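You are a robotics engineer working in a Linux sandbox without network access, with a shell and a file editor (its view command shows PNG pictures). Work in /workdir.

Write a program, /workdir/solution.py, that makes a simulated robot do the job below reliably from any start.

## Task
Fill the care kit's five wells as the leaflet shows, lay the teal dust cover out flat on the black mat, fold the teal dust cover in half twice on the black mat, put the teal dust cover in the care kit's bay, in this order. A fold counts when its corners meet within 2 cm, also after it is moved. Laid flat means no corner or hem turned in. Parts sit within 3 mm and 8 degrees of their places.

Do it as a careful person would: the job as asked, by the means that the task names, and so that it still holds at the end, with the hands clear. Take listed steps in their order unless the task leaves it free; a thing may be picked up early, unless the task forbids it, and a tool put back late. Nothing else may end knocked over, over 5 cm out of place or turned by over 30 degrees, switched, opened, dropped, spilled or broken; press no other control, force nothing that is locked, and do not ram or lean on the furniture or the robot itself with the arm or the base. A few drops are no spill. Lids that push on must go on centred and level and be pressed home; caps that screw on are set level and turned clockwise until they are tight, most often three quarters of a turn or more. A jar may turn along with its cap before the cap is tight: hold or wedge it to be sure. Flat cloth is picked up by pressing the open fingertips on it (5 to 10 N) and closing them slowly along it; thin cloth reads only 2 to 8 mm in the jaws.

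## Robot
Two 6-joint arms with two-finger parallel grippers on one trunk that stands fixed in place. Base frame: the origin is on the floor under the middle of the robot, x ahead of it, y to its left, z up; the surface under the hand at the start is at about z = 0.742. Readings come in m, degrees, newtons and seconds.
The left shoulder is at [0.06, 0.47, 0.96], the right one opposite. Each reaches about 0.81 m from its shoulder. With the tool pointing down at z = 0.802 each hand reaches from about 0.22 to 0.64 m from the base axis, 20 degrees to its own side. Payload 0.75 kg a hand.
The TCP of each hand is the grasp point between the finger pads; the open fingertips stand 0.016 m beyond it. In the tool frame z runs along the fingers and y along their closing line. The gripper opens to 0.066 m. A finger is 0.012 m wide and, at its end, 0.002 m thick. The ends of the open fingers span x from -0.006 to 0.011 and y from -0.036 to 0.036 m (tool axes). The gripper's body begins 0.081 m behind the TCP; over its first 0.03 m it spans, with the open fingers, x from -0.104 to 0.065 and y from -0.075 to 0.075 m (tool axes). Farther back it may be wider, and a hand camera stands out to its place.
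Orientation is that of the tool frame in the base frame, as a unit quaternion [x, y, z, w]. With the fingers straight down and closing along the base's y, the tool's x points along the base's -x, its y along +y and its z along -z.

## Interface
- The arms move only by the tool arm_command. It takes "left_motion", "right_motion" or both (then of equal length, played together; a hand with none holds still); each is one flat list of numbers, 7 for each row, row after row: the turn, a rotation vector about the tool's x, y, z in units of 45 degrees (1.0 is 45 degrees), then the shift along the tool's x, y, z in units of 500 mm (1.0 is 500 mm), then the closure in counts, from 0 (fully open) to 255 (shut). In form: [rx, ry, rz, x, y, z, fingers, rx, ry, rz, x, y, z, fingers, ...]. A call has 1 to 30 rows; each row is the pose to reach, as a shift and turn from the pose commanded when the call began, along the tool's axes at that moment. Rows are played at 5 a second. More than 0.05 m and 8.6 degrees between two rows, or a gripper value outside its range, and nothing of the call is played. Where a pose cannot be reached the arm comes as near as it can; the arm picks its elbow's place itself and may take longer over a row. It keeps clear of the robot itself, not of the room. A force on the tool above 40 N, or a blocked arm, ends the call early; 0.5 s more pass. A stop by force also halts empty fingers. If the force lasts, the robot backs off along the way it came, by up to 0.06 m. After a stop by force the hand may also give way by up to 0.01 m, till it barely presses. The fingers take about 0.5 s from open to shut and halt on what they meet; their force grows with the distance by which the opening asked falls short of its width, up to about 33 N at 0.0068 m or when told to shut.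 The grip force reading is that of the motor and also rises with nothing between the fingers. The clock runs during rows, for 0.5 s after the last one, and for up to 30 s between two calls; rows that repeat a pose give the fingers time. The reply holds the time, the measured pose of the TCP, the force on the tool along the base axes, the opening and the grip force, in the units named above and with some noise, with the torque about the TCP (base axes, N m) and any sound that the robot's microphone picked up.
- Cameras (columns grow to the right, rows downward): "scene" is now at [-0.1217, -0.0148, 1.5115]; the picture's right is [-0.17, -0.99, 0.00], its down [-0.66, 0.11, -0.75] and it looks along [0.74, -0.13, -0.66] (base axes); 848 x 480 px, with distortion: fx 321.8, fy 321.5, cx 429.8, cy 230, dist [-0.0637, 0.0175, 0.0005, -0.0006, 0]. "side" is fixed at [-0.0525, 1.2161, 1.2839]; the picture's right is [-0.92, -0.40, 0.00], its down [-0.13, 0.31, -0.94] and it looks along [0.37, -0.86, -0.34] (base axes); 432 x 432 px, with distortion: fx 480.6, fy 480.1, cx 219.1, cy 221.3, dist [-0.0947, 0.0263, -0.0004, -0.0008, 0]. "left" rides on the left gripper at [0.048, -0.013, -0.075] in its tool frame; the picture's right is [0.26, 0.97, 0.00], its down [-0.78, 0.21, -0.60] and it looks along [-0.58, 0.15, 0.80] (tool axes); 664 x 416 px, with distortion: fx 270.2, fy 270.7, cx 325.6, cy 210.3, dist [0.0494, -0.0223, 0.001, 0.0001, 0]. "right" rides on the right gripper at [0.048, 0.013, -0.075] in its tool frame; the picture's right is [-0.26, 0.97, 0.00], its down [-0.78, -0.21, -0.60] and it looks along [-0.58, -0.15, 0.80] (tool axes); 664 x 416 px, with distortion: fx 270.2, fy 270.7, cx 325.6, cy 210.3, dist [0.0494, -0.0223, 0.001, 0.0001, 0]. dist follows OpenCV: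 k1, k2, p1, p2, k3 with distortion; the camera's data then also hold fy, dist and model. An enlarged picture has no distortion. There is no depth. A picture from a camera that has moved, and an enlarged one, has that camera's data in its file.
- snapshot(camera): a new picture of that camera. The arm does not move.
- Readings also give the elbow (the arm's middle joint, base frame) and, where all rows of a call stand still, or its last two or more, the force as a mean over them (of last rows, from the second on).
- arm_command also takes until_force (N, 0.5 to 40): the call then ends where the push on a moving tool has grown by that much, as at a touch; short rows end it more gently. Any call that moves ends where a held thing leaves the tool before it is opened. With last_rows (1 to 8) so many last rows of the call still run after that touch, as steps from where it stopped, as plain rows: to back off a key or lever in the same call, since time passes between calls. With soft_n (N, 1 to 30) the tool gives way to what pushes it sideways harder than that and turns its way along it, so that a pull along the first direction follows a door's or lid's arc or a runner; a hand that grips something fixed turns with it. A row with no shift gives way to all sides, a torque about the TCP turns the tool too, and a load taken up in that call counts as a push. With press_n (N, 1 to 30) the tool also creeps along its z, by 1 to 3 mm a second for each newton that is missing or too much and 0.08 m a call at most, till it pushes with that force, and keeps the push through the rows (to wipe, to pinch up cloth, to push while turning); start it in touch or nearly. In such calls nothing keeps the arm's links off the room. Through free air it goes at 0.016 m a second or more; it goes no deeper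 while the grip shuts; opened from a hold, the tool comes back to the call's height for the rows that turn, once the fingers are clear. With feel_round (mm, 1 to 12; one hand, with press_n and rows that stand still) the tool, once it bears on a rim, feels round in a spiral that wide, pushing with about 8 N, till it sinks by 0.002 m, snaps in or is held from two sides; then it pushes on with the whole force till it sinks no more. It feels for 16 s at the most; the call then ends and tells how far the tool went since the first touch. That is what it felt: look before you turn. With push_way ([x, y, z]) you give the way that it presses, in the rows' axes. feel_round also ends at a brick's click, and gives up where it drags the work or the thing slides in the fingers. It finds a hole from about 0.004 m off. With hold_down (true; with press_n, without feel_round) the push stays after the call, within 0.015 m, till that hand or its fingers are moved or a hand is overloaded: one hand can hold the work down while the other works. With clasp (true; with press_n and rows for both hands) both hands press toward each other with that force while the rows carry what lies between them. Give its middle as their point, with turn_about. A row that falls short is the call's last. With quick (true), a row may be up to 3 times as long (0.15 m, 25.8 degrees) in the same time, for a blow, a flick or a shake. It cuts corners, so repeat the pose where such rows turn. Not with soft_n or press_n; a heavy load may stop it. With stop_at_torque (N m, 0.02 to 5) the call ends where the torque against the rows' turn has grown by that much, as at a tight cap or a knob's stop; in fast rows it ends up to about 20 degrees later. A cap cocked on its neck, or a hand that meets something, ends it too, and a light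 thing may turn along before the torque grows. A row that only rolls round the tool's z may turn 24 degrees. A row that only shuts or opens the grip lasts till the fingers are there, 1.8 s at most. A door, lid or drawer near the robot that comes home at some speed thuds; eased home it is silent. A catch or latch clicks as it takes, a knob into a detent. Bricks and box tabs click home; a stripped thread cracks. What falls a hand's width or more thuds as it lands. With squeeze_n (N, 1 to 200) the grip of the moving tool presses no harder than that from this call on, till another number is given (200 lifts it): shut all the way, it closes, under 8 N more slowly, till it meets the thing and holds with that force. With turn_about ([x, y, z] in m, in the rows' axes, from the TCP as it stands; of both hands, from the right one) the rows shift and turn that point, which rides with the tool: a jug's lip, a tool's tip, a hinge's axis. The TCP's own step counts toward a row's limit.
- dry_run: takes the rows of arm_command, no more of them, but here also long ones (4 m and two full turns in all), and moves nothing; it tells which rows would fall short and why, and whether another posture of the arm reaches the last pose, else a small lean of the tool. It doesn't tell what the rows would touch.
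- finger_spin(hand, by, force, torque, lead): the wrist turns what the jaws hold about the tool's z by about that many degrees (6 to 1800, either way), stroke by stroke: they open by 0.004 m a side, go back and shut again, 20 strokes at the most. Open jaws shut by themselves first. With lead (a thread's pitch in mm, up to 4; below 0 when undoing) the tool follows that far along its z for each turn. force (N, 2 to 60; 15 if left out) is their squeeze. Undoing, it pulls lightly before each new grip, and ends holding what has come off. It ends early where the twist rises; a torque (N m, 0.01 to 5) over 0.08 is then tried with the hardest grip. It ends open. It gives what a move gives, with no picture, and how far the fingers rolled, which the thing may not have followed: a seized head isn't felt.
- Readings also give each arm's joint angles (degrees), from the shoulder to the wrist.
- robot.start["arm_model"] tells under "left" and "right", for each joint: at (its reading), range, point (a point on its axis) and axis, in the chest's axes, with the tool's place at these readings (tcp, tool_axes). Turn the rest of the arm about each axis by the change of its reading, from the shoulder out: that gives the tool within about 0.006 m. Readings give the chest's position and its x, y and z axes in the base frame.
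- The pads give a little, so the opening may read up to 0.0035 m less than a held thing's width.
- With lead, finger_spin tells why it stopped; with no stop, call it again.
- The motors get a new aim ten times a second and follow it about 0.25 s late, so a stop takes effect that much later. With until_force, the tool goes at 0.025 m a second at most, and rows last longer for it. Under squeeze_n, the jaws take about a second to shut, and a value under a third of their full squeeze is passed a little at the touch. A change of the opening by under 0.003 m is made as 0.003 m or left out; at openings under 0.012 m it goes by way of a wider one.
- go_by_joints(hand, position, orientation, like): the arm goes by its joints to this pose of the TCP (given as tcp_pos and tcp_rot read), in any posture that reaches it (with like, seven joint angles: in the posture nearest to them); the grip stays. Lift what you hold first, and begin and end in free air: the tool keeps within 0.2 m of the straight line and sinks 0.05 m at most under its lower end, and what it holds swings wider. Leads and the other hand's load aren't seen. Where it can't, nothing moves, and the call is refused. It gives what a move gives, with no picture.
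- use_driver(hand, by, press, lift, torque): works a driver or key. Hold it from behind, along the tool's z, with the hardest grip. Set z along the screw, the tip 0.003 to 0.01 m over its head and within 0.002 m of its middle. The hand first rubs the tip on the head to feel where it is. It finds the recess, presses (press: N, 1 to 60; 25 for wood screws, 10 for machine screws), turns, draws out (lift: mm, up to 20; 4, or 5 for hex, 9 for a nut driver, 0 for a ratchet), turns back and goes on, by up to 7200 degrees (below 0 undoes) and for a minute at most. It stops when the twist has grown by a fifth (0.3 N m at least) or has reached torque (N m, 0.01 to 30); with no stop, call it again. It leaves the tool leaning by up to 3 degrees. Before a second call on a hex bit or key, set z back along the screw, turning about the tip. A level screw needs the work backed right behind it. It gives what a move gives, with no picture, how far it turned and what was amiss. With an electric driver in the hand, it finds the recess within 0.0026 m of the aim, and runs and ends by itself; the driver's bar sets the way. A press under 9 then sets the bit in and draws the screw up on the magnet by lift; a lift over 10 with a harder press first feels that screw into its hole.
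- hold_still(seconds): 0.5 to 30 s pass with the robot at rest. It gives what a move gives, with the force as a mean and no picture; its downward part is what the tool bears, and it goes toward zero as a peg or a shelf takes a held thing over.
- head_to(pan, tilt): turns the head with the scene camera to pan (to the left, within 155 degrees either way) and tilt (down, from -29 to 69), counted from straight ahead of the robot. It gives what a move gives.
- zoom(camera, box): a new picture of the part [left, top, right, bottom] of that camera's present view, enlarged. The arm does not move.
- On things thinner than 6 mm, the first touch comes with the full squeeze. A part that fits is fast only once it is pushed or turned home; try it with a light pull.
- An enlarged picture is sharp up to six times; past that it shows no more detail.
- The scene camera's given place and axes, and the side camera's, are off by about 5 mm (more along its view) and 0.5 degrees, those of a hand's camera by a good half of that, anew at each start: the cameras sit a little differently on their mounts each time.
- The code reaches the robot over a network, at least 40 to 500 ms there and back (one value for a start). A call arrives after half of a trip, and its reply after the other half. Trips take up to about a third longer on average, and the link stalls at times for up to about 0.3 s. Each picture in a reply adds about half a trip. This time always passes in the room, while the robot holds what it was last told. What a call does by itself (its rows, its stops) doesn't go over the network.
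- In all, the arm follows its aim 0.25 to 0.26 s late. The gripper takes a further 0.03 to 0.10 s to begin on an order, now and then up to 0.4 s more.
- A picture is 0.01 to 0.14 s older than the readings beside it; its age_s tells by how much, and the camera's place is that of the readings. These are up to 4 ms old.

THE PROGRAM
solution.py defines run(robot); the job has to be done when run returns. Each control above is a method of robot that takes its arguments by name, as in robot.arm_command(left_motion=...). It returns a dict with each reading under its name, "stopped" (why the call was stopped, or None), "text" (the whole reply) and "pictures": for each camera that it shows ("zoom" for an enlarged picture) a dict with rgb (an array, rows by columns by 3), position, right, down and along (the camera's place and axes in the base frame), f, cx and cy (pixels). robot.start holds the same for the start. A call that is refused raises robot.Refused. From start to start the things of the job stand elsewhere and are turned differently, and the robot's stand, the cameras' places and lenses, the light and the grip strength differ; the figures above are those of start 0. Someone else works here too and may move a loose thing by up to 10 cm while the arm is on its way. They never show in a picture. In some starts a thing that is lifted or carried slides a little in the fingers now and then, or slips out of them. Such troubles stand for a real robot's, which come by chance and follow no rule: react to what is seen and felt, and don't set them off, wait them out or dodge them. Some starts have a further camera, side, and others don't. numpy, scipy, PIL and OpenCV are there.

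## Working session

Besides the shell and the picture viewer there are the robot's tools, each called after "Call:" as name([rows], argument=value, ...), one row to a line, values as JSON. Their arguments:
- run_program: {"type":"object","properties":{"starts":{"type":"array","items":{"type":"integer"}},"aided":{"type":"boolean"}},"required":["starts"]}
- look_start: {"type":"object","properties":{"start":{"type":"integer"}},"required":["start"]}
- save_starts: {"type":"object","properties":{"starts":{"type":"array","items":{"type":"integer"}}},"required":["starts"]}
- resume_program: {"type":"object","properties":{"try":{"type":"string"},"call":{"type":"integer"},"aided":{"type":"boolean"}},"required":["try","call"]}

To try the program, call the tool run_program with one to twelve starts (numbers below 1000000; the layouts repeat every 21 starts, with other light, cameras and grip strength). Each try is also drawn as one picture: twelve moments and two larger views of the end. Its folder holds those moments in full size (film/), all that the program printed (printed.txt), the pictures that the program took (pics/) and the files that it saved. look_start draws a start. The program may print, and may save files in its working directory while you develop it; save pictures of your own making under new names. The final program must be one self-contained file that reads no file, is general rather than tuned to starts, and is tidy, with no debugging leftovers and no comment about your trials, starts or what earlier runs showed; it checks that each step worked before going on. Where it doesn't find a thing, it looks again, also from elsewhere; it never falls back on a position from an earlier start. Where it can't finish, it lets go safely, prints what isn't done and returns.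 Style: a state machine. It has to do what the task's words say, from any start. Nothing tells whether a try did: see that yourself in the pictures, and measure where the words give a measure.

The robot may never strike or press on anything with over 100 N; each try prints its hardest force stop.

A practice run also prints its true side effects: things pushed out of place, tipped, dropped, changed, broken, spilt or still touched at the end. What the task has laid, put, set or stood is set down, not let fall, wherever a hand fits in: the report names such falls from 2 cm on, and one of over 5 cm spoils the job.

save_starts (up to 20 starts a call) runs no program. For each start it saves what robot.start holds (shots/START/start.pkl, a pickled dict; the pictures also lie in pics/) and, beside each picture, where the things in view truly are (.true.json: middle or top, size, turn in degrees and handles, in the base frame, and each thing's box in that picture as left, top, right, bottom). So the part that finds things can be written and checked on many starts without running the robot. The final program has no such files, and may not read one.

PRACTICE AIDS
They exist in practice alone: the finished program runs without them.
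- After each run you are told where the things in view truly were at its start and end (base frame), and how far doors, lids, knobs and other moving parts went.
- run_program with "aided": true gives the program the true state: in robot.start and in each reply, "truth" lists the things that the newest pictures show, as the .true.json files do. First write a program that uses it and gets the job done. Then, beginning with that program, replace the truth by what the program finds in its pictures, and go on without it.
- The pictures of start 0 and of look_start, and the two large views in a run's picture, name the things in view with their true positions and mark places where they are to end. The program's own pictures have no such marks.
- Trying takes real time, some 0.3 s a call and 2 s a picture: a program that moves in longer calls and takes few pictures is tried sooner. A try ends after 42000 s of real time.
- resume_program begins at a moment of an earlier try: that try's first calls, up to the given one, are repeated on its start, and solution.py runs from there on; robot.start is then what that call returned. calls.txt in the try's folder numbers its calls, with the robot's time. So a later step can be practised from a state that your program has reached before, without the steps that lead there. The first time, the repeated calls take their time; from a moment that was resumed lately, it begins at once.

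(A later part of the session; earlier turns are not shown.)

```bash
cd /workdir/dev; sed -n 1,400p p8_job.py
```

```text
# ---------------------------------------------------------------- the job

ROLL, DIP, HEIGHT = 45, 48, 0.03
STRIP_TURN = 12.0  # the strip lies so far off the x axis that only its near corners overhang the table
OVERHANG = 0.027
# Laying the strip: how far the crease has still to go, and its height.
DRAPE = ((0.2, 0.16), (0.19, 0.143), (0.16, 0.127), (0.115, 0.105), (0.065, 0.072), (0.024, 0.034), (0.007, 0.013), (0.0, 0.007))
# Turning the strip's near half over: way along the strip, height, and share of the half turn.
RAISING = ((0.01, 0.035, 0.03), (0.015, 0.11, 0.2), (0.002, 0.245, 0.36))
LANDING = ((-0.174, 0.17, 0.55), (-0.124, 0.125, 0.68), (-0.074, 0.078, 0.81), (-0.039, 0.042, 0.92), (-0.018, 0.019, 1.0),
           (0.0, 0.009, 1.0))


class Job:
    def __init__(self, robot):
        self.rig = Rig(robot)
        self.mat = None
        self.blocks = []
        self.holder = None
        self.lays = self.rounds = 0
        self.span = None
        self.cloth = None
        self.missed = []
        self.kit, self.leaflet, self.heap_block = None, [], []
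        self.places, self.packed, self.tries = {}, set(), collections.Counter()
        self.number = self.move = self.load = self.direction = None
        self.turner = self.along = self.out = self.tail = None

    def rest_pose(self, name):
        arm = self.rig[name]
        bearing = SIDE[name] * 30
        return at(arm.shoulder[:2] + 0.28 * way(bearing), 1.06), attitude(bearing)

    def survey(self):
        rig = self.rig
        for name in HANDS:
            rig.jump(name, rig[name].posture(*self.rest_pose(name)))
        for pan, tilt in ((0, 48), (-15, 44), (15, 44), (0, 56)):
            rig.turn_head(pan, tilt)
            mat = find_mat(rig.look("scene"))
            if mat is None:
                continue
            camera = rig.enlarge(at(mat.outline(0.04), MAT_Z))
            fitted = fit_head(camera, mat)
            if fitted is not None:
                true, self.mat = fitted
                rig.head_turn, rig.head_shift = camera.axes.T @ true.axes, (true.pos - camera.pos) @ camera.axes
                rig.head = rig.head.placed(true.axes, true.pos)
                return "calibrate"
        raise Trouble("the black mat is not in sight")

    def calibrate(self):
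        rig = self.rig
        for name in HANDS:
            arm, cameras = rig[name], []
            for attempt in range(3):
                for q, _ in lookouts(arm, self.mat, 10 if attempt == 0 else 6, attempt):
                    rig.jump(name, q)
                    cameras.append(rig.look(name))
                misfit = fit_arm(arm, self.mat, cameras)
                if misfit < 0.5:
                    break
            else:
                raise Trouble(f"the {name} arm could not be calibrated")
            print(f"{name} arm calibrated to {misfit:.2f} px")
            rig.jump(name, arm.posture(*self.rest_pose(name)))
        return "next_item"

    def resting(self, names):
        """The rest poses of those of these hands that are elsewhere."""
        return {name: self.rest_pose(name) for name in names if length(self.rig[name].pose[0] - self.rest_pose(name)[0]) > 0.04}

    def park(self, names=HANDS):
        if self.resting(names):
            travel(self.rig, self.resting(names), self.blocks)

    # ------------------------------------------------------------ filling the wells

    def on_table(self, point):
        x, y = self.mat.local(point)
        return -0.24 < x < 0.42 and abs(y) < 0.7 and all(block.aside(np.asarray(point)) > 0 for block in self.leaflet)

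    def base_at(self, point):
        """The height of what would bear a thing here; None off the table."""
        if not self.on_table(point):
            return None
        if self.kit.block.aside(point) < 0:
            return FLOOR_Z if (point[:2] - self.kit.centre) @ self.kit.axes[0] > 0.035 else WELL_Z + 0.002
        return MAT_Z if (abs(self.mat.local(point)) < MAT_HALF).all() else TABLE_Z

    def around(self, number):
        """All that stands on the table, but for this item and the case."""
        return self.leaflet + self.heap_block + [block_of(ITEMS[k], place) for k, place in self.places.items() if k != number]

    def screens(self, kit):
        return [hull_points(ITEMS[k], kit.seat(k), WELL_Z - FLOOR_Z + 0.004) for k in self.packed]

    def see_half(self, side):
        corners = self.mat.place([[x, side * y] for x in (-0.24, 0.27) for y in (-0.1, 0.66)])
        return self.rig.enlarge(np.vstack([at(corners, TABLE_Z), at(corners, TABLE_Z + 0.08)]))

    def see_kit(self):
        """Finds the case; returns the picture that shows it."""
        for side in (-1, 1, -1):
            camera = self.see_half(side)
            for guess in filter(None, (find_kit(camera, self.on_table), self.kit)):
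                kit, shares = fit_kit(camera, guess, self.screens(guess))
                if shares.sum() > 1.2:
                    self.kit = kit
                    hook("kit", self, camera, shares)
                    return camera
        raise Trouble("the care kit is not in sight")

    def seated(self, camera, number):
        item, seat = ITEMS[number], self.kit.seat(number)
        sighting = sight_near(camera, item, seat, 0.0)
        if sighting is None:
            return False
        place, share = fit_place(item, [sighting], seat, np.diag([0.0007, 0.0007, 0.01]))
        hook("seated", self, number, place.foot - seat.foot, share)
        return share > 0.3 and length(place.foot - seat.foot) < 0.007

    def see_table(self):
        """Finds the leaflet, the case, the containers and the heap of the dust cover."""
        self.leaflet = self.leaflet or find_leaflet(self.rig.head, self.mat)
        cameras = [self.see_kit()]
        self.packed = {k for k in range(len(ITEMS)) if self.seated(cameras[0], k)}
        self.places = {k: self.kit.seat(k) for k in self.packed}
        if len(self.packed) < len(ITEMS):
            cameras.append(self.see_half(1))
            hook("left", self, cameras[1])
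            self.see_items(cameras)
            heaps = [find_cloth(camera) for camera in cameras]
            self.heap_block = [Heap(heap) for heap in heaps if heap is not None]
        else:
            self.heap_block = []
        self.blocks = self.around(None) + [self.kit.block]

    def see_items(self, cameras):
        for k in set(range(len(ITEMS))) - set(self.places):
            fits = [fit for fit in (find_item(camera, ITEMS[k], self.base_at) for camera in cameras) if fit]
            if fits:
                self.places[k] = max(fits, key=lambda fit: fit[0])[1]
                hook("found", self, k, fits)

    def next_item(self):
        self.park()
        self.see_table()
        waiting = [k for k in range(len(ITEMS)) if k not in self.packed and self.tries[k] < 7]
        if not waiting:
            self.heap_block = []
            self.blocks = self.around(None) + [self.kit.block]
            return "inspect"
        self.number = waiting[0]
        self.tries[self.number] += 1
        return "plan_item" if self.number in self.places else "search"

    def search(self):
        """Looks for a container with the hand cameras, from above."""
        rig, (x, y) = self.rig, self.mat.centre
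        for name, spot in (("left", (x - 0.1, y + 0.45)), ("left", (x + 0.05, y + 0.3)), ("left", (x, max(y, 0.0))),
                           ("right", (x, min(y, 0.0))), ("right", (x - 0.05, y - 0.4))):
            goal = leaned(rig[name], at(spot, 0.98), attitude(rig[name].bearing(spot), -10))
            travel(rig, {name: goal, **self.resting([OTHER[name]])}, self.blocks, FULL_OPENING)
            self.see_items([rig.look(name)])
            if self.number in self.places:
                return "plan_item"
        self.tries[self.number] += 3
        raise Trouble(f"the {ITEMS[self.number].name} is not in sight")

    def free_spots(self, item, blocks, cost):
        """Level places with room round them, the cheapest first."""
        spots = Grid(self.mat.centre - [0.17, 0.25], self.mat.centre + [0.14, 0.58], 0.02).xy.reshape(-1, 2)
        room = np.min([block.aside(spots) for block in blocks], 0) - item.radius
        edge = abs((abs(self.mat.local(spots)) - MAT_HALF).max(1)) - item.radius
        costs = np.where((room > 0.025) & (edge > 0.006), cost(spots) + 40 * np.maximum(0.07 - room, 0), np.inf)
        return [at(spots[k], self.base_at(spots[k])) for k in np.argsort(costs)[:24] if costs[k] < np.inf]

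    def moves(self):
        """Ways to get the container into its well or nearer to that, the most direct first."""
        item, place, seat = ITEMS[self.number], self.places[self.number], self.kit.seat(self.number)
        arms, others = list(self.rig.arms.values()), self.around(self.number)
        blocks = others + [self.kit.block] * bool(self.kit.block.aside(middle_of(item, place)) > 0)

        def stretch(spots):
            return sum(40 * np.maximum(length(spots - arm.shoulder[:2]) - 0.55, 0) for arm in arms) + 8 * abs(spots[:, 0] - 0.38)

        if stands(place):
            yield plan_move(arms, item, place, seat, others, True)
        for spot in self.free_spots(item, others + [self.kit.block], stretch):
            move = length(spot - place.foot) > 0.03 and plan_move(arms, item, place, Place(spot, UP), blocks)
            if move and plan_move(arms, item, move.goal, seat, others, True):
                yield move
        near = self.free_spots(item, others + [self.kit.block],
                               lambda spots: 10 * length(spots - [0.38, np.clip(place.foot[1], -0.35, 0.45)]))[::3]
        for spot in near:
            yield plan_move(arms, item, place, Place(spot, UP), blocks)
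        for spot, arm in itertools.product(near, arms):
            yield plan_move([arm], item, place, lying(item, spot, arm.bearing(spot) + 180, spot[2]), blocks)

    def plan_item(self):
        self.move = next(filter(None, self.moves()), None)
        if self.move is None:
            self.tries[self.number] += 3
            raise Trouble(f"no hand can take the {ITEMS[self.number].name} where it is")
        hook("plan", self)
        return "grasp"

    def grasp(self):
        """Looks at the container again from just above, and takes it."""
        rig, move, item, place = self.rig, self.move, ITEMS[self.number], self.places[self.number]
        name, arm, opening = move.name, rig[move.name], clear_opening(item)
        upright_on_base = place.axis[2] > 0.999 and self.kit.block.aside(place.foot) > 0
        sightings = [] if upright_on_base else [sight_near(rig.enlarge(hull_points(item, place), 12), item, place, 0.01)]
        above = block_of(item, place).top + (0.015 if upright_on_base else 0.06)
        hover = lifted(arm, grip_pose(place, move.take, move.height, move.depth), above)
        self.blocks = self.around(None) + [self.kit.block]
        travel(rig, {name: hover, **self.resting([OTHER[name]])}, self.blocks, opening, 0.87)
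        camera = rig.look(name)
        sightings.append(sight_near(camera, item, place, 0.01 if upright_on_base else 0.05))
        if None in sightings:
            raise Trouble(f"the {item.name} is no longer where it was")
        if upright_on_base:
            seen, share = fit_place(item, sightings, place, 0.01 * np.eye(3)[:2])
        else:
            seen, share = fit_place(item, sightings, place, 0.02 * np.eye(3), 15 * np.eye(3))
        hook("grasp", self, camera, place, seen, share)
        if share < 0.3:
            raise Trouble(f"the {item.name} does not stand as it did")
        self.places[self.number] = seen
        if length(middle_of(item, seen) - middle_of(item, place)) > 0.01 or seen.axis @ place.axis < 0.985:
            self.tries[self.number] += 1
            return "plan_item" if self.tries[self.number] < 7 else "next_item"
        pose = grip_pose(seen, swing_onto(place.axis, seen.axis) @ move.take, move.height, move.depth)
        if not rig.move({name: [pose]}, 0.08):
            raise Trouble(f"the hand was stopped at the {item.name}")
        rig.settle({name: pose}, 0.0012, 2)
        for _ in range(2):
            if rig.jaws([name], 0.0, squeeze_n=SQUEEZE):
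                break
        if not grips(arm, item):
            self.release(opening)
            raise Slip(f"the fingers missed the {item.name}")
        camera = rig.look(name)
        sighting = sight_near(camera, item, seen, 0.005)
        if upright_on_base and sighting is not None:
            seen = fit_place(item, [sighting], seen, 0.0004 * np.eye(3)[:2])[0]
        self.load = Load(arm, item, seen, camera)
        hook("held", self, camera)
        return "deliver"

    def bring(self, place, axes):
        """Carries the load to this place in the air."""
        load, name = self.load, self.move.name
        goal = load.pose_for(place, axes)
        goal = leaned(load.arm, goal[0] + goal[1] @ TIP, goal[1], 0.587)
        lowest = load.arm.tip[2] + 0.025
        postures = route(self.rig, {name: goal}, self.around(self.number) + [self.kit.block],
                         lowest + np.arange(0, 0.17, 0.02), load.points)
        carry_along(self.rig, postures)
        if not load.held():
            raise Slip(f"the {load.item.name} has slipped")
        self.rig.arrive(postures)

    def deliver(self):
        """Carries the container to just above its goal, and looks how it sits in the hand."""
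        move, load = self.move, self.load
        goal = self.kit.seat(self.number, WELL_Z + 0.032) if move.packs else Place(move.goal.foot + 0.02 * UP, move.goal.axis)
        self.bring(goal, move.put)
        camera = self.rig.look(move.name)
        hook("over", self, camera)
        load.review(camera)
        if not move.packs:
            return "set_down"
        grown = load.item._replace(radius=load.item.radius + 0.0015)
        kit, shares = fit_kit(camera, self.kit, self.screens(self.kit) + [hull_points(grown, load.place, -0.002)])
        hook("wells", self, kit, shares)
        if shares[self.number] > 0.4 or shares.sum() > 0.8:
            self.kit = kit
            return "insert"
        self.tries[self.number] += 1
        self.bring(Place(self.places[self.number].foot + 0.02 * UP, UP), move.take)
        self.move = move._replace(goal=self.places[self.number], put=move.take, packs=False)
        return "set_down"

    def lower(self, place, rows):
        """Takes the load on to a place just below; returns by how much it stays above it."""
        rig, name = self.rig, self.move.name
        rig.send({name: rig.creep(name, self.load.pose_for(place, self.move.put), rows)})
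        hook("lowered", self, place)
        if not self.load.held():
            raise Slip(f"the {self.load.item.name} has slipped")
        return self.load.place.foot[2] - place.foot[2]

    def release(self, opening):
        name, self.load = self.move.name, None
        self.rig.move({name: [self.rig[name].pose]}, opening=opening, squeeze_n=200)

    def set_down(self):
        goal = self.move.goal
        self.lower(Place(goal.foot + 0.006 * UP, goal.axis), 2)
        for depth in (0.002, 0.005):
            if self.lower(Place(goal.foot - depth * UP, goal.axis), 2) > 0.0015:
                break
        seen = self.load.place
        self.places[self.number] = Place(at(seen.foot, goal.foot[2]), goal.axis)
        self.release(clear_opening(ITEMS[self.number]))
        return "plan_item" if stands(goal) and self.tries[self.number] == 1 else "next_item"

    def feel_for_well(self):
        """Lets the foot of the load circle on the rim till it sinks; True if it has."""
        rig, load, name = self.rig, self.load, self.move.name
        rig.move({name: [load.arm.pose]})
        rig.send({name: [np.r_[load.arm.aim, load.arm.grip]] * 3}, press_n=9, feel_round=4, push_way=(-load.axis).tolist())
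        load.arm.aim, load.arm.adrift = load.arm.q - load.arm.play(load.arm.q)[0], True
        hook("felt", self)
        return not load.review(rig.look(name)) and load.place.foot[2] < WELL_Z - 0.003

    def insert(self):
        """Lowers the container into its well, feeling for it if it meets the rim, and presses it home."""
        rig, number, load, name = self.rig, self.number, self.load, self.move.name
        for height, rows in ((0.015, 3), (0.007, 2)):
            self.lower(self.kit.seat(number, WELL_Z + height), rows)
        rig.settle({name: load.pose_for(self.kit.seat(number, WELL_Z + 0.005), self.move.put)}, 0.0008, 2)
        blocked = any(self.lower(self.kit.seat(number, WELL_Z - depth), 2) > 0.0027 for depth in (0.0, 0.0035, 0.008))
        if not blocked or self.feel_for_well():
            for depth in (0.002, 0.005):
                if self.lower(Place(at(load.place.foot, FLOOR_Z - depth), UP), 3) > 0.002:
                    break
            camera = rig.look(name)
            hook("home", self, camera)
            if not load.review(camera) and load.place.foot[2] < FLOOR_Z + 0.012:
                self.places[number] = self.kit.seat(number)
                self.packed.add(number)
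                self.release(clear_opening(load.item, True))
                self.blocks = self.around(None) + [self.kit.block]
                return "next_item"
        self.tries[number] += 1
        if self.tries[number] >= 7:
            raise Trouble(f"the {load.item.name} does not go into its well")
        return "deliver"

    def recover_item(self):
        """Puts back what the hand still holds, and starts on the container afresh."""
        if self.load is not None and self.load.held():
            place = self.places[self.number]
            self.bring(Place(place.foot + 0.02 * UP, place.axis), self.move.take)
            self.move = self.move._replace(goal=place, put=self.move.take, packs=False)
            self.set_down()
        elif self.load is not None:
            self.release(clear_opening(self.load.item))
            self.rig.wait(2.0)
        return "next_item"

    # ------------------------------------------------------------ spreading the cloth

    def see_cloth(self, tag):
        for grow in ((0.04, 0.08), (0.2, 0.45)):
            camera = self.rig.enlarge(at(self.mat.place((MAT_HALF + grow) * [[-1, -1], [1, -1], [1, 1], [-1, 1]]), MAT_Z))
            self.cloth = find_cloth(camera)
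            hook("see", self, camera, tag)
            if self.cloth is not None and (self.holder or not self.cloth.cut_off):
                break
        if self.cloth is None:
            raise Trouble("the dust cover is not in sight")
        return self.cloth

    def lies_flat(self, cloth):
        """True if the silhouette is the whole rectangle, on the mat and with four sharp corners."""
        if cloth.area < 0.985 * CLOTH.prod():
            return False
        corners, tips = cloth.hem_corners(), cloth.corners()
        sides = length(corners - np.roll(corners, -1, 0)) - np.tile(CLOTH, 2)
        blunt = ((corners - tips) * unit(corners - cloth.centre)).sum(1)
        print("flat?", round(cloth.area / CLOTH.prod(), 3), sides.round(3), blunt.round(3), abs(self.mat.local(tips)).max(0).round(3))
        return sides.min() > -0.025 and blunt.max() < 0.0115 and (abs(self.mat.local(tips)) < MAT_HALF).all()

    def inspect(self):
        self.holder = None
        self.park()
        cloth = self.see_cloth("inspect")
        if self.lies_flat(cloth):
            return "smooth"
        self.rounds += 1
        hems = cloth.long_hems()
        print("hems", [round(hem[0], 2) for hem in hems])
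        for doubt, *tips in hems:
            pinches = doubt < min(1.5, hems[0][0] + 0.12) and self.lays < 5 and self.plan_pair(cloth, tips)
            if pinches:
                self.lays += 1
                if not self.take(pinches):
                    return "inspect"
                self.span = HEM_SPAN
                return "lay_out"
        self.lays = 0
        return "pick_up"

    def plan_pair(self, cloth, tips):
        """Pinches for the left and the right hand at these two tips, or None."""
```

```bash
cd /workdir/dev; sed -n 400,700p p8_job.py; cat old_p8_085.txt | head -80
```

```text
        """Pinches for the left and the right hand at these two tips, or None."""
        pinches = {}
        for name, tip, other in zip(HANDS, tips, tips[::-1]):
            pinches[name] = plan_tip_pinch(self.rig[name], cloth, tip, self.blocks, other.point)
        if None in pinches.values():
            return None
        gap = between_hands(*(plan.pose() for plan in pinches.values()))
        return pinches if gap > 0.02 else None

    def take(self, pinches):
        """Pinches the cloth; unless every hand gets hold of it, they all put it down again."""
        if len(pinch(self.rig, pinches, self.blocks)) == len(pinches):
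            self.missed = []
            return True
        print("a pinch missed the dust cover")
        self.missed += [plan.point for plan in pinches.values()]
        self.put_down(pinches)
        return False

    def put_down(self, names):
        rig = self.rig
        held = [name for name in names if holds(rig[name])]
        if held:
            rig.move({name: [leaned(rig[name], at(rig[name].tip, MAT_Z + 0.012), rig[name].pose[1], 0.585)] for name in held}, 0.1)
        let_go(rig, dict.fromkeys(names, np.zeros(2)))

    def pick_up(self):
        """Takes the tip that looks most like a corner."""
        cloth, options = self.cloth, []
        for tip, name in itertools.product(cloth.tips, HANDS):
            plan = plan_tip_pinch(self.rig[name], cloth, tip, self.blocks)
            if plan:
                missed = sum(length(point - plan.point) < 0.03 for point in self.missed)
                options.append((max(tip.angle, 100) / 20 + 10 * tip.clutter + 0.3 * plan.cost + missed, name, plan))
        if not options:
            raise Trouble("no hand can pinch the dust cover where it lies")
        _, name, plan = min(options, key=lambda option: option[0])
        if not self.take({name: plan}):
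            return "inspect"
        self.holder = name
        return "trail"

    def trail(self):
        """Lets the cloth hang from one hand and trails it over the mat: what hung lowest is a corner."""
        rig, name = self.rig, self.holder
        arm, side, middle = rig[name], SIDE[name], self.mat.centre
        spot, direction = np.array([middle[0] - 0.1, np.clip(-0.16 * side, middle[1] - 0.17, middle[1] + 0.17)]), way(72 * side)
        azimuth, tip = azimuth_of(arm.pose[1]), arm.tip
        first = tip + 0.12 * UP if tip[2] < 0.9 else at([max(tip[0], 0.3), tip[1]], 1.1)
        carry(rig, {name: [upright(arm, first, azimuth), upright(arm, at((tip[:2] + spot) / 2, 1.1), azimuth),
                           upright(arm, at(spot, 1.27), arm.bearing(spot))]}, 0.18)
        rig.wait(1.0)
        carry(rig, {name: [upright(arm, at(spot + direction * out, z), arm.bearing(spot))
                           for out, z in ((0.1, 1.2), (0.22, 1.09), (0.33, 0.99), (0.44, 0.95))]})
        self.direction = direction
        return "take_tail"

    def tail_of(self, cloth):
        tip = min(cloth.tips, key=lambda tip: tip.point @ self.direction)
        outermost = cloth.points[np.argmin(cloth.points @ self.direction)]
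        return tip if (tip.point - outermost) @ self.direction < 0.015 else cloth.tip_at(outermost)

    def take_tail(self):
        """The other hand takes the end that trailed last; if it cannot, that end is to be picked up afresh."""
        rig, other = self.rig, OTHER[self.holder]
        for _ in range(3):
            cloth = self.see_cloth("tail")
            tail = self.tail_of(cloth)
            print("tail", tail, "reach", length(at(tail.point, MAT_Z) - rig[self.holder].tip))
            plan = plan_tip_pinch(rig[other], cloth, tail, self.blocks, rig[self.holder].tip)
            if plan is None or between_hands(plan.pose(), rig[self.holder].pose) < 0.03:
                break
            if pinch(rig, {other: plan}, self.blocks):
                self.span = DIAGONAL_SPAN
                return "lay_out"
            let_go(rig, {other: -self.direction})
            self.park([other])
        self.heap(tail.point + 0.28 * self.direction)
        return "inspect"

    def heap(self, place):
        """Sets what the holding hand has down on the mat."""
        name, self.holder = self.holder, None
        arm = self.rig[name]
        place = self.mat.place(np.clip(self.mat.local(place), 0.07 - MAT_HALF, MAT_HALF - 0.07))
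        carry(self.rig, {name: [upright(arm, at(place, MAT_Z + 0.04), azimuth_of(arm.pose[1]))]}, 0.16)
        let_go(self.rig, {name: np.zeros(2)}, 0.04)

    def carry_pair(self, steps, speed=0.13):
        """Both hands, pointing toward each other, through steps of (x, y, z, distance between them, dip, roll)."""
        carry(self.rig, {name: [pointing_in(self.rig[name], [x, y + SIDE[name] * apart / 2, z], dip, roll - 90)
                                for x, y, z, apart, dip, roll in steps] for name in HANDS}, speed)

    def lay_out(self):
        """Draws the cloth taut between the hands, lets it down before the table, and trails it over the edge onto the mat.

        Held by a long hem, it lands flat; held by opposite corners, it lands with a long hem on top.
        """
        rig, (x, y) = self.rig, self.mat.centre + [0, self.span / 2 - 0.206]
        left, right = (rig[name].tip for name in HANDS)
        middle, apart = (left + right) / 2, min(length(left - right), self.span - 0.01)
        self.carry_pair([(middle[0] / 2 + 0.19, (middle[1] + y) / 2, 0.99, apart, 75, 0), (x - 0.13, y, 1.1, apart, 65, 0),
                         (x - 0.21, y, 1.1, apart, 62, 0)])
        while apart < self.span:
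            apart = min(apart + 0.02, self.span)
            self.carry_pair([(x - 0.21, y, 1.1, apart, 62, 0)], 0.05)
            reached = length(rig["left"].tip - rig["right"].tip)
            print("   stretch", round(apart, 3), round(reached, 4), rig["left"].force, rig["right"].force)
            if reached < apart - 0.006:
                apart = reached - 0.005
                break
        self.carry_pair([(x - 0.275, y, 1.08, apart, 62, 0), (x - 0.275, y, 1.01, apart, 62, 0)])
        hook("hung", self)
        short, roll = (0.0, ROLL) if self.span == HEM_SPAN else (0.04, ROLL)
        self.carry_pair([(x + ahead - short * share, y, max(z, MAT_Z + HEIGHT), apart, dip, roll * share) for ahead, z, dip, share in (
            (-0.18, 0.95, 58, 0.15), (-0.08, 0.865, 54, 0.5), (0.02, 0.805, 50, 0.85), (0.075, 0.78, DIP, 1), (0.106, 0.0, DIP, 1))], 0.11)
        hook("laid", self)
        draw_out(rig, HANDS)
        return "inspect"

    # ------------------------------------------------------------ folding and stowing

    def see_folded(self, size, tag):
        """The cloth's outline, which has to be about a rectangle of this size."""
        self.park()
        cloth = self.see_cloth(tag)
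        sides = cloth.rectangle()[2]
        if abs(sides - size).max() > 0.07 or not 0.75 < cloth.area / size.prod() < 1.45:
            raise Trouble("the dust cover has come out of its fold")
        return cloth

    def take_best(self, options):
        """Pinches in the best of these ways that keeps the hands apart; returns the pinches, or None after a miss."""
        choices = sorted(itertools.product(*options.values()), key=lambda plans: sum(plan.cost for plan in plans))
        for plans in choices:
            if len(plans) == 1 or between_hands(plans[0].pose(), plans[1].pose(), plans[0].opening) > 0.02:
                pinches = dict(zip(options, plans))
                return pinches if self.take(pinches) else None
        raise Trouble("the hands cannot pinch the dust cover where it lies")

    def smooth(self):
        """Presses down the corners, which curl where they were pinched."""
        corners = self.cloth.hem_corners()
        spots = corners + 0.013 * (unit(np.roll(corners, 1, 0) - corners) + unit(np.roll(corners, -1, 0) - corners)) / math.sqrt(2)
        dab(self.rig, {"left": spots[1], "right": spots[2]}, self.blocks)
        dab(self.rig, {"left": spots[0], "right": spots[3]})
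        hook("stage", self, "smoothed")
        return "fold_once"

    def fold_once(self):
        """Both hands pinch up the line midway between the long hems, and lay the hanging halves down as one strip.

        The strip runs away from the robot, with its hems toward the hand that is to turn its near corners over.
        """
        rig, cloth = self.rig, self.cloth
        self.turner = "left" if self.mat.centre[1] > 0 else "right"
        side, box, corners, options = SIDE[self.turner], cloth.box(), cloth.corners(), {}
        across, along = unit(box[1] - box[0]), unit(box[0] - box[3])
        for name, ends in zip(HANDS, (corners[:2], corners[:1:-1])):
            out = SIDE[name] * along
            hems = [cloth.edge(end - 0.06 * out, sign * across) for end, sign in zip(ends, (-1, 1))]
            bias, inset = (0.001, 0.026) if name == self.turner else (0.0, 0.014)
            middle = cloth.edge(np.mean(hems, 0) + 0.06 * out + bias * across, out)
            plans = pinch_options(rig[name], middle - inset * out, heading(across), 0.052, (1, 1), 0, self.blocks)
            options[name] = [plan for plan in plans if wrap(plan.azimuth) * side > 0]
        pinches = self.take_best(options)
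        if pinches is None:
            return "inspect"
        hook("stage", self, "ridge")
        crease = pinches[self.turner].point - pinches[OTHER[self.turner]].point
        self.along = way(side * STRIP_TURN)
        self.out = side * normal_of(self.along)
        start, turn = (rig["left"].tip + rig["right"].tip)[:2] / 2, side * STRIP_TURN - heading(crease)
        goal = [self.mat.centre[0] - TABLE_EDGE - OVERHANG, 0.152 * side] - 0.143 * self.out + (0.016 + length(crease) / 2) * self.along
        carry(rig, held_path(rig, pinches, [(start, 0.1, 0)]), 0.1)
        hook("half", self)
        for plan in pinches.values():
            plan.tilt = 0
        carry(rig, held_path(rig, pinches, [(start, 0.18, 0), ((start + goal) / 2 + 0.09 * self.out, 0.18, turn / 2),
                                            (goal + 0.2 * self.out, 0.175, turn)]), 0.11)
        rig.wait(0.6)
        hook("stage", self, "hanging")
        carry(rig, held_path(rig, pinches, [(goal + left * self.out, rise, turn) for left, rise in DRAPE]), 0.08)
        hook("stage", self, "strip")
        let_go(rig, {self.turner: -self.out}, 0.04)
        return "take_corner"

    def see_corner(self, near, along, tag):
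        """The strip's outer corner near this point, at the end that faces this way."""
        view = [near + ahead * along + aside * self.out for ahead in (-0.12, 0.06) for aside in (-0.19, 0.06)]
        camera = self.rig.enlarge(at(view, MAT_Z))
        cloth = find_cloth(camera, MAT_Z + 0.003)
        if cloth is None:
            raise Trouble("the dust cover is not in sight")
        corner = cloth.outer_corner(near, along, self.out)
        hook("corner", self, camera, tag, near, corner)
        return corner

    def take_corner(self):
        """One hand keeps its pinch on the crease; the other slips a finger under the two overhanging corners and grips them."""
        rig, name, side, opening = self.rig, self.turner, SIDE[self.turner], 0.05
        holder, aside = rig[OTHER[name]], np.array([0.0, 0.055 * side])
        corner = self.see_corner(holder.tip[:2] - 0.016 * self.along + 0.145 * self.out, -self.along, "near")
        grip = corner + 0.026 * self.along - 0.027 * self.out
        under = np.array([self.mat.centre[0] - TABLE_EDGE - 0.023, grip[1]])
        carry(rig, {holder.name: [tip_pose(holder.tip, rot(at(self.along, 0.0) * side * math.radians(16)) @ holder.pose[1])]})
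        travel(rig, {name: flat_pose(at(under + aside, MAT_Z + 0.03), flat_axes(side, -110, 50), opening)}, self.blocks, opening)
        hook("eye", self, name, "eye")
        for direction in range(-106, -130, -4):
            axes, low = flat_axes(side, direction, 50), MAT_Z - 0.015
            way_in = rig.trace({name: [flat_pose(at(spot, z), axes, opening) for spot, z in (
                (under + aside, MAT_Z + 0.02), (under + aside, low), (under, low), ((under + grip) / 2, MAT_Z - 0.004),
                (grip, MAT_Z + 0.002))]}, 0.05, 36)
            if rig.allows(name, way_in[name]):
                break
        hook("note", "direction", direction)
        if not rig.follow(way_in):
            raise Trouble(f"the hand was stopped at the table's edge: {rig.stopped}")
        hook("eye", self, name, "under")
        rig.move({name: [flat_pose(at(grip, MAT_Z + 0.004), axes, 0.0)]}, 0.03, opening=0.0)
        rig.jaws([name], 0.0)
        hook("eye", self, name, "shut")
        if not holds(rig[name]):
            raise Slip("the fingers missed the dust cover's corners")
        return "fold_twice"

    def fold_twice(self):
        """Both hands turn the strip's near half over like a page, and set its corners on the far ones."""
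        rig, name, side, along, out = self.rig, self.turner, SIDE[self.turner], self.along, self.out
        turner, holder = rig[name], rig[OTHER[name]]
        start, azimuth, direction = holder.tip[:2], azimuth_of(holder.pose[1]), side * heading(turner.pose[1][:, 2])
        apart = (turner.tip[:2] - start) @ out

        def turn_page(steps, speed):
            paths = {holder.name: [], name: []}
            for spot, rise, share in steps:
                lean = rot(at(along, 0.0) * side * math.radians(np.interp(share, [0, 0.5, 1], [16, 35, 12])))
                tip = at(spot, MAT_Z + rise + np.interp(share, [0.7, 1], [0, 0.013]))
                paths[holder.name].append(leaned(holder, tip, lean @ attitude(azimuth - side * min(108, 135 * share)), 0.585))
                axes = flat_axes(side, direction + (-62 - direction) * share, 50 - 5 * share, 180 * share)
                paths[name].append(leaned(turner, at(spot + (apart + 0.004 * share) * out, MAT_Z + rise), axes, 0.585))
            carry(rig, paths, speed)

        turn_page([(start + ahead * along - 0.09 * rise * out, rise, share) for ahead, rise, share in RAISING], 0.1)
        self.tail = self.see_corner(start + 0.285 * along + 0.145 * out, along, "tail")
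        goal = self.tail - 0.018 * along - (0.017 + apart) * out
        hook("both", self, name, "top")
        turn_page([(goal + ahead * along, rise, share) for ahead, rise, share in LANDING[:4]], 0.085)
        hook("both", self, name, "hover")
        turn_page([(goal + ahead * along, rise, share) for ahead, rise, share in LANDING[4:]], 0.085)
        hook("both", self, name, "landed")
        tip, axes = turner.tip, turner.pose[1]
        back = -at(unit(axes[:2, 2]), 0.0)
        rig.move({name: [flat_pose(tip, axes, 0.016)]}, 0.02, opening=0.016)
        rig.move({name: [flat_pose(tip + 0.035 * back, axes, 0.016), flat_pose(tip + 0.05 * back + 0.05 * UP, axes, 0.016)]}, 0.05)
        rig.move({name: [tip_pose(tip + 0.08 * back + 0.14 * UP, flat_axes(side, -70, 65, 110))]})
        let_go(rig, {holder.name: -out}, 0.04)
        return "stow"

    def stow(self):
        """The right hand takes the packet by its spine and trails it low over the case's rim, so that the corners stay stacked."""
        rig, cloth, opening = self.rig, self.see_folded(PACKET, "packet"), 0.035
        hook("stack", self, "mat")
        self.see_kit()
        middle, out, sides = cloth.rectangle()
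        out = -out * np.sign(out[0])
        near = middle + out * (sides[1] / 2 - 0.04)
        near = np.mean([cloth.edge(near + side * sides[0] / 2, side) for side in (normal_of(out), -normal_of(out))], 0)
        spot = cloth.edge(near + 0.03 * out, out)
        jaw_way = max(heading(out) % 360, rig["right"].bearing(spot) + 127)
        plans = pinch_options(rig["right"], spot - way(jaw_way) * (opening / 2 - 0.008), jaw_way, opening, (4, 0), -1, self.blocks)
        pinches = self.take_best({"right": (plan for plan in plans if wrap(plan.azimuth) < 0)})
        if pinches is None:
            return "stow"
        hook("stage", self, "scooped")
        spot, turn, (x, y) = pinches["right"].shut() + 0.04 * out, 270 - jaw_way, self.kit.bay - [0.025, 0]
        steps = [(spot, 0.03, 0)]
        for share in (0.25, 0.5, 0.75, 1.0):
            spot = spot + 0.035 * way(heading(out) + (270 - heading(out) % 360) * (1.1 * share + 0.2))
            steps.append((spot, 0.03 + 0.04 * share, turn * share))
        steps += [([x, y + aside], rise, turn) for aside, rise in
                  ((0.17, 0.07), (-0.03, 0.07), (-0.07, 0.048), (-0.088, 0.025), (-0.092, 0.008))]
        carry(rig, held_path(rig, pinches, steps), 0.09)
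        hook("stage", self, "laid")
        let_go(rig, {"right": np.zeros(2)}, 0.025)
        self.park()
        hook("bay", self)
        hook("stack", self, "bay")
        return None

    def recover(self):
        """After a slip: sets down what a hand still holds, and looks afresh."""
        held = [name for name in HANDS if holds(self.rig[name])]
        if len(held) == 1:
            self.holder = held[0]
            let_go(self.rig, {OTHER[held[0]]: np.zeros(2)})
            self.park([OTHER[held[0]]])
            return "trail"
        self.put_down(HANDS)
        return "inspect"

# ---------------------------------------------------------------- the job

ROLL, DIP = 90, 58
STRIP_TURN = 12.0  # the strip lies so far off the x axis that only its near corners overhang the table
OVERHANG = 0.027
# Laying the strip: how far the crease has still to go, and its height.
DRAPE = ((0.2, 0.16), (0.19, 0.143), (0.16, 0.127), (0.115, 0.105), (0.065, 0.072), (0.024, 0.034), (0.007, 0.013), (0.0, 0.007))
# Turning the strip's near half over: way along the strip, height, and share of the half turn.
RAISING = ((0.01, 0.035, 0.03), (0.02, 0.11, 0.2), (0.012, 0.24, 0.36))
LANDING = ((-0.174, 0.17, 0.55), (-0.124, 0.125, 0.68), (-0.074, 0.078, 0.81), (-0.039, 0.042, 0.92), (-0.018, 0.019, 1.0),
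           (0.0, 0.009, 1.0))


class Job:
    def __init__(self, robot):
        self.rig = Rig(robot)
        self.mat = None
        self.blocks = []
        self.holder = None
        self.lays = self.rounds = 0
        self.span = None
        self.cloth = None
        self.missed = []
        self.kit, self.leaflet, self.heap_block = None, [], []
        self.places, self.packed, self.tries = {}, set(), collections.Counter()
        self.number = self.move = self.load = self.direction = None
        self.turner = self.along = self.out = self.tail = None

    def rest_pose(self, name):
        arm = self.rig[name]
        bearing = SIDE[name] * 30
        return at(arm.shoulder[:2] + 0.28 * way(bearing), 1.06), attitude(bearing)

    def survey(self):
        rig = self.rig
        for name in HANDS:
            rig.jump(name, rig[name].posture(*self.rest_pose(name)))
        for pan, tilt in ((0, 48), (-15, 44), (15, 44), (0, 56)):
            rig.turn_head(pan, tilt)
            mat = find_mat(rig.look("scene"))
            if mat is None:
                continue
            camera = rig.enlarge(at(mat.outline(0.04), MAT_Z))
            fitted = fit_head(camera, mat)
            if fitted is not None:
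                true, self.mat = fitted
                rig.head_turn, rig.head_shift = camera.axes.T @ true.axes, (true.pos - camera.pos) @ camera.axes
                rig.head = rig.head.placed(true.axes, true.pos)
                return "calibrate"
        raise Trouble("the black mat is not in sight")

    def calibrate(self):
        rig = self.rig
        for name in HANDS:
            arm, cameras = rig[name], []
            for attempt in range(3):
                for q, _ in lookouts(arm, self.mat, 10 if attempt == 0 else 6, attempt):
                    rig.jump(name, q)
                    cameras.append(rig.look(name))
                misfit = fit_arm(arm, self.mat, cameras)
                if misfit < 0.5:
                    break
            else:
                raise Trouble(f"the {name} arm could not be calibrated")
            print(f"{name} arm calibrated to {misfit:.2f} px")
            rig.jump(name, arm.posture(*self.rest_pose(name)))
        return "next_item"

    def resting(self, names):
        """The rest poses of those of these hands that are elsewhere."""
        return {name: self.rest_pose(name) for name in names if length(self.rig[name].pose[0] - self.rest_pose(name)[0]) > 0.04}

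    def park(self, names=HANDS):
        if self.resting(names):
            travel(self.rig, self.resting(names), self.blocks)

    # ------------------------------------------------------------ filling the wells

    def on_table(self, point):
```

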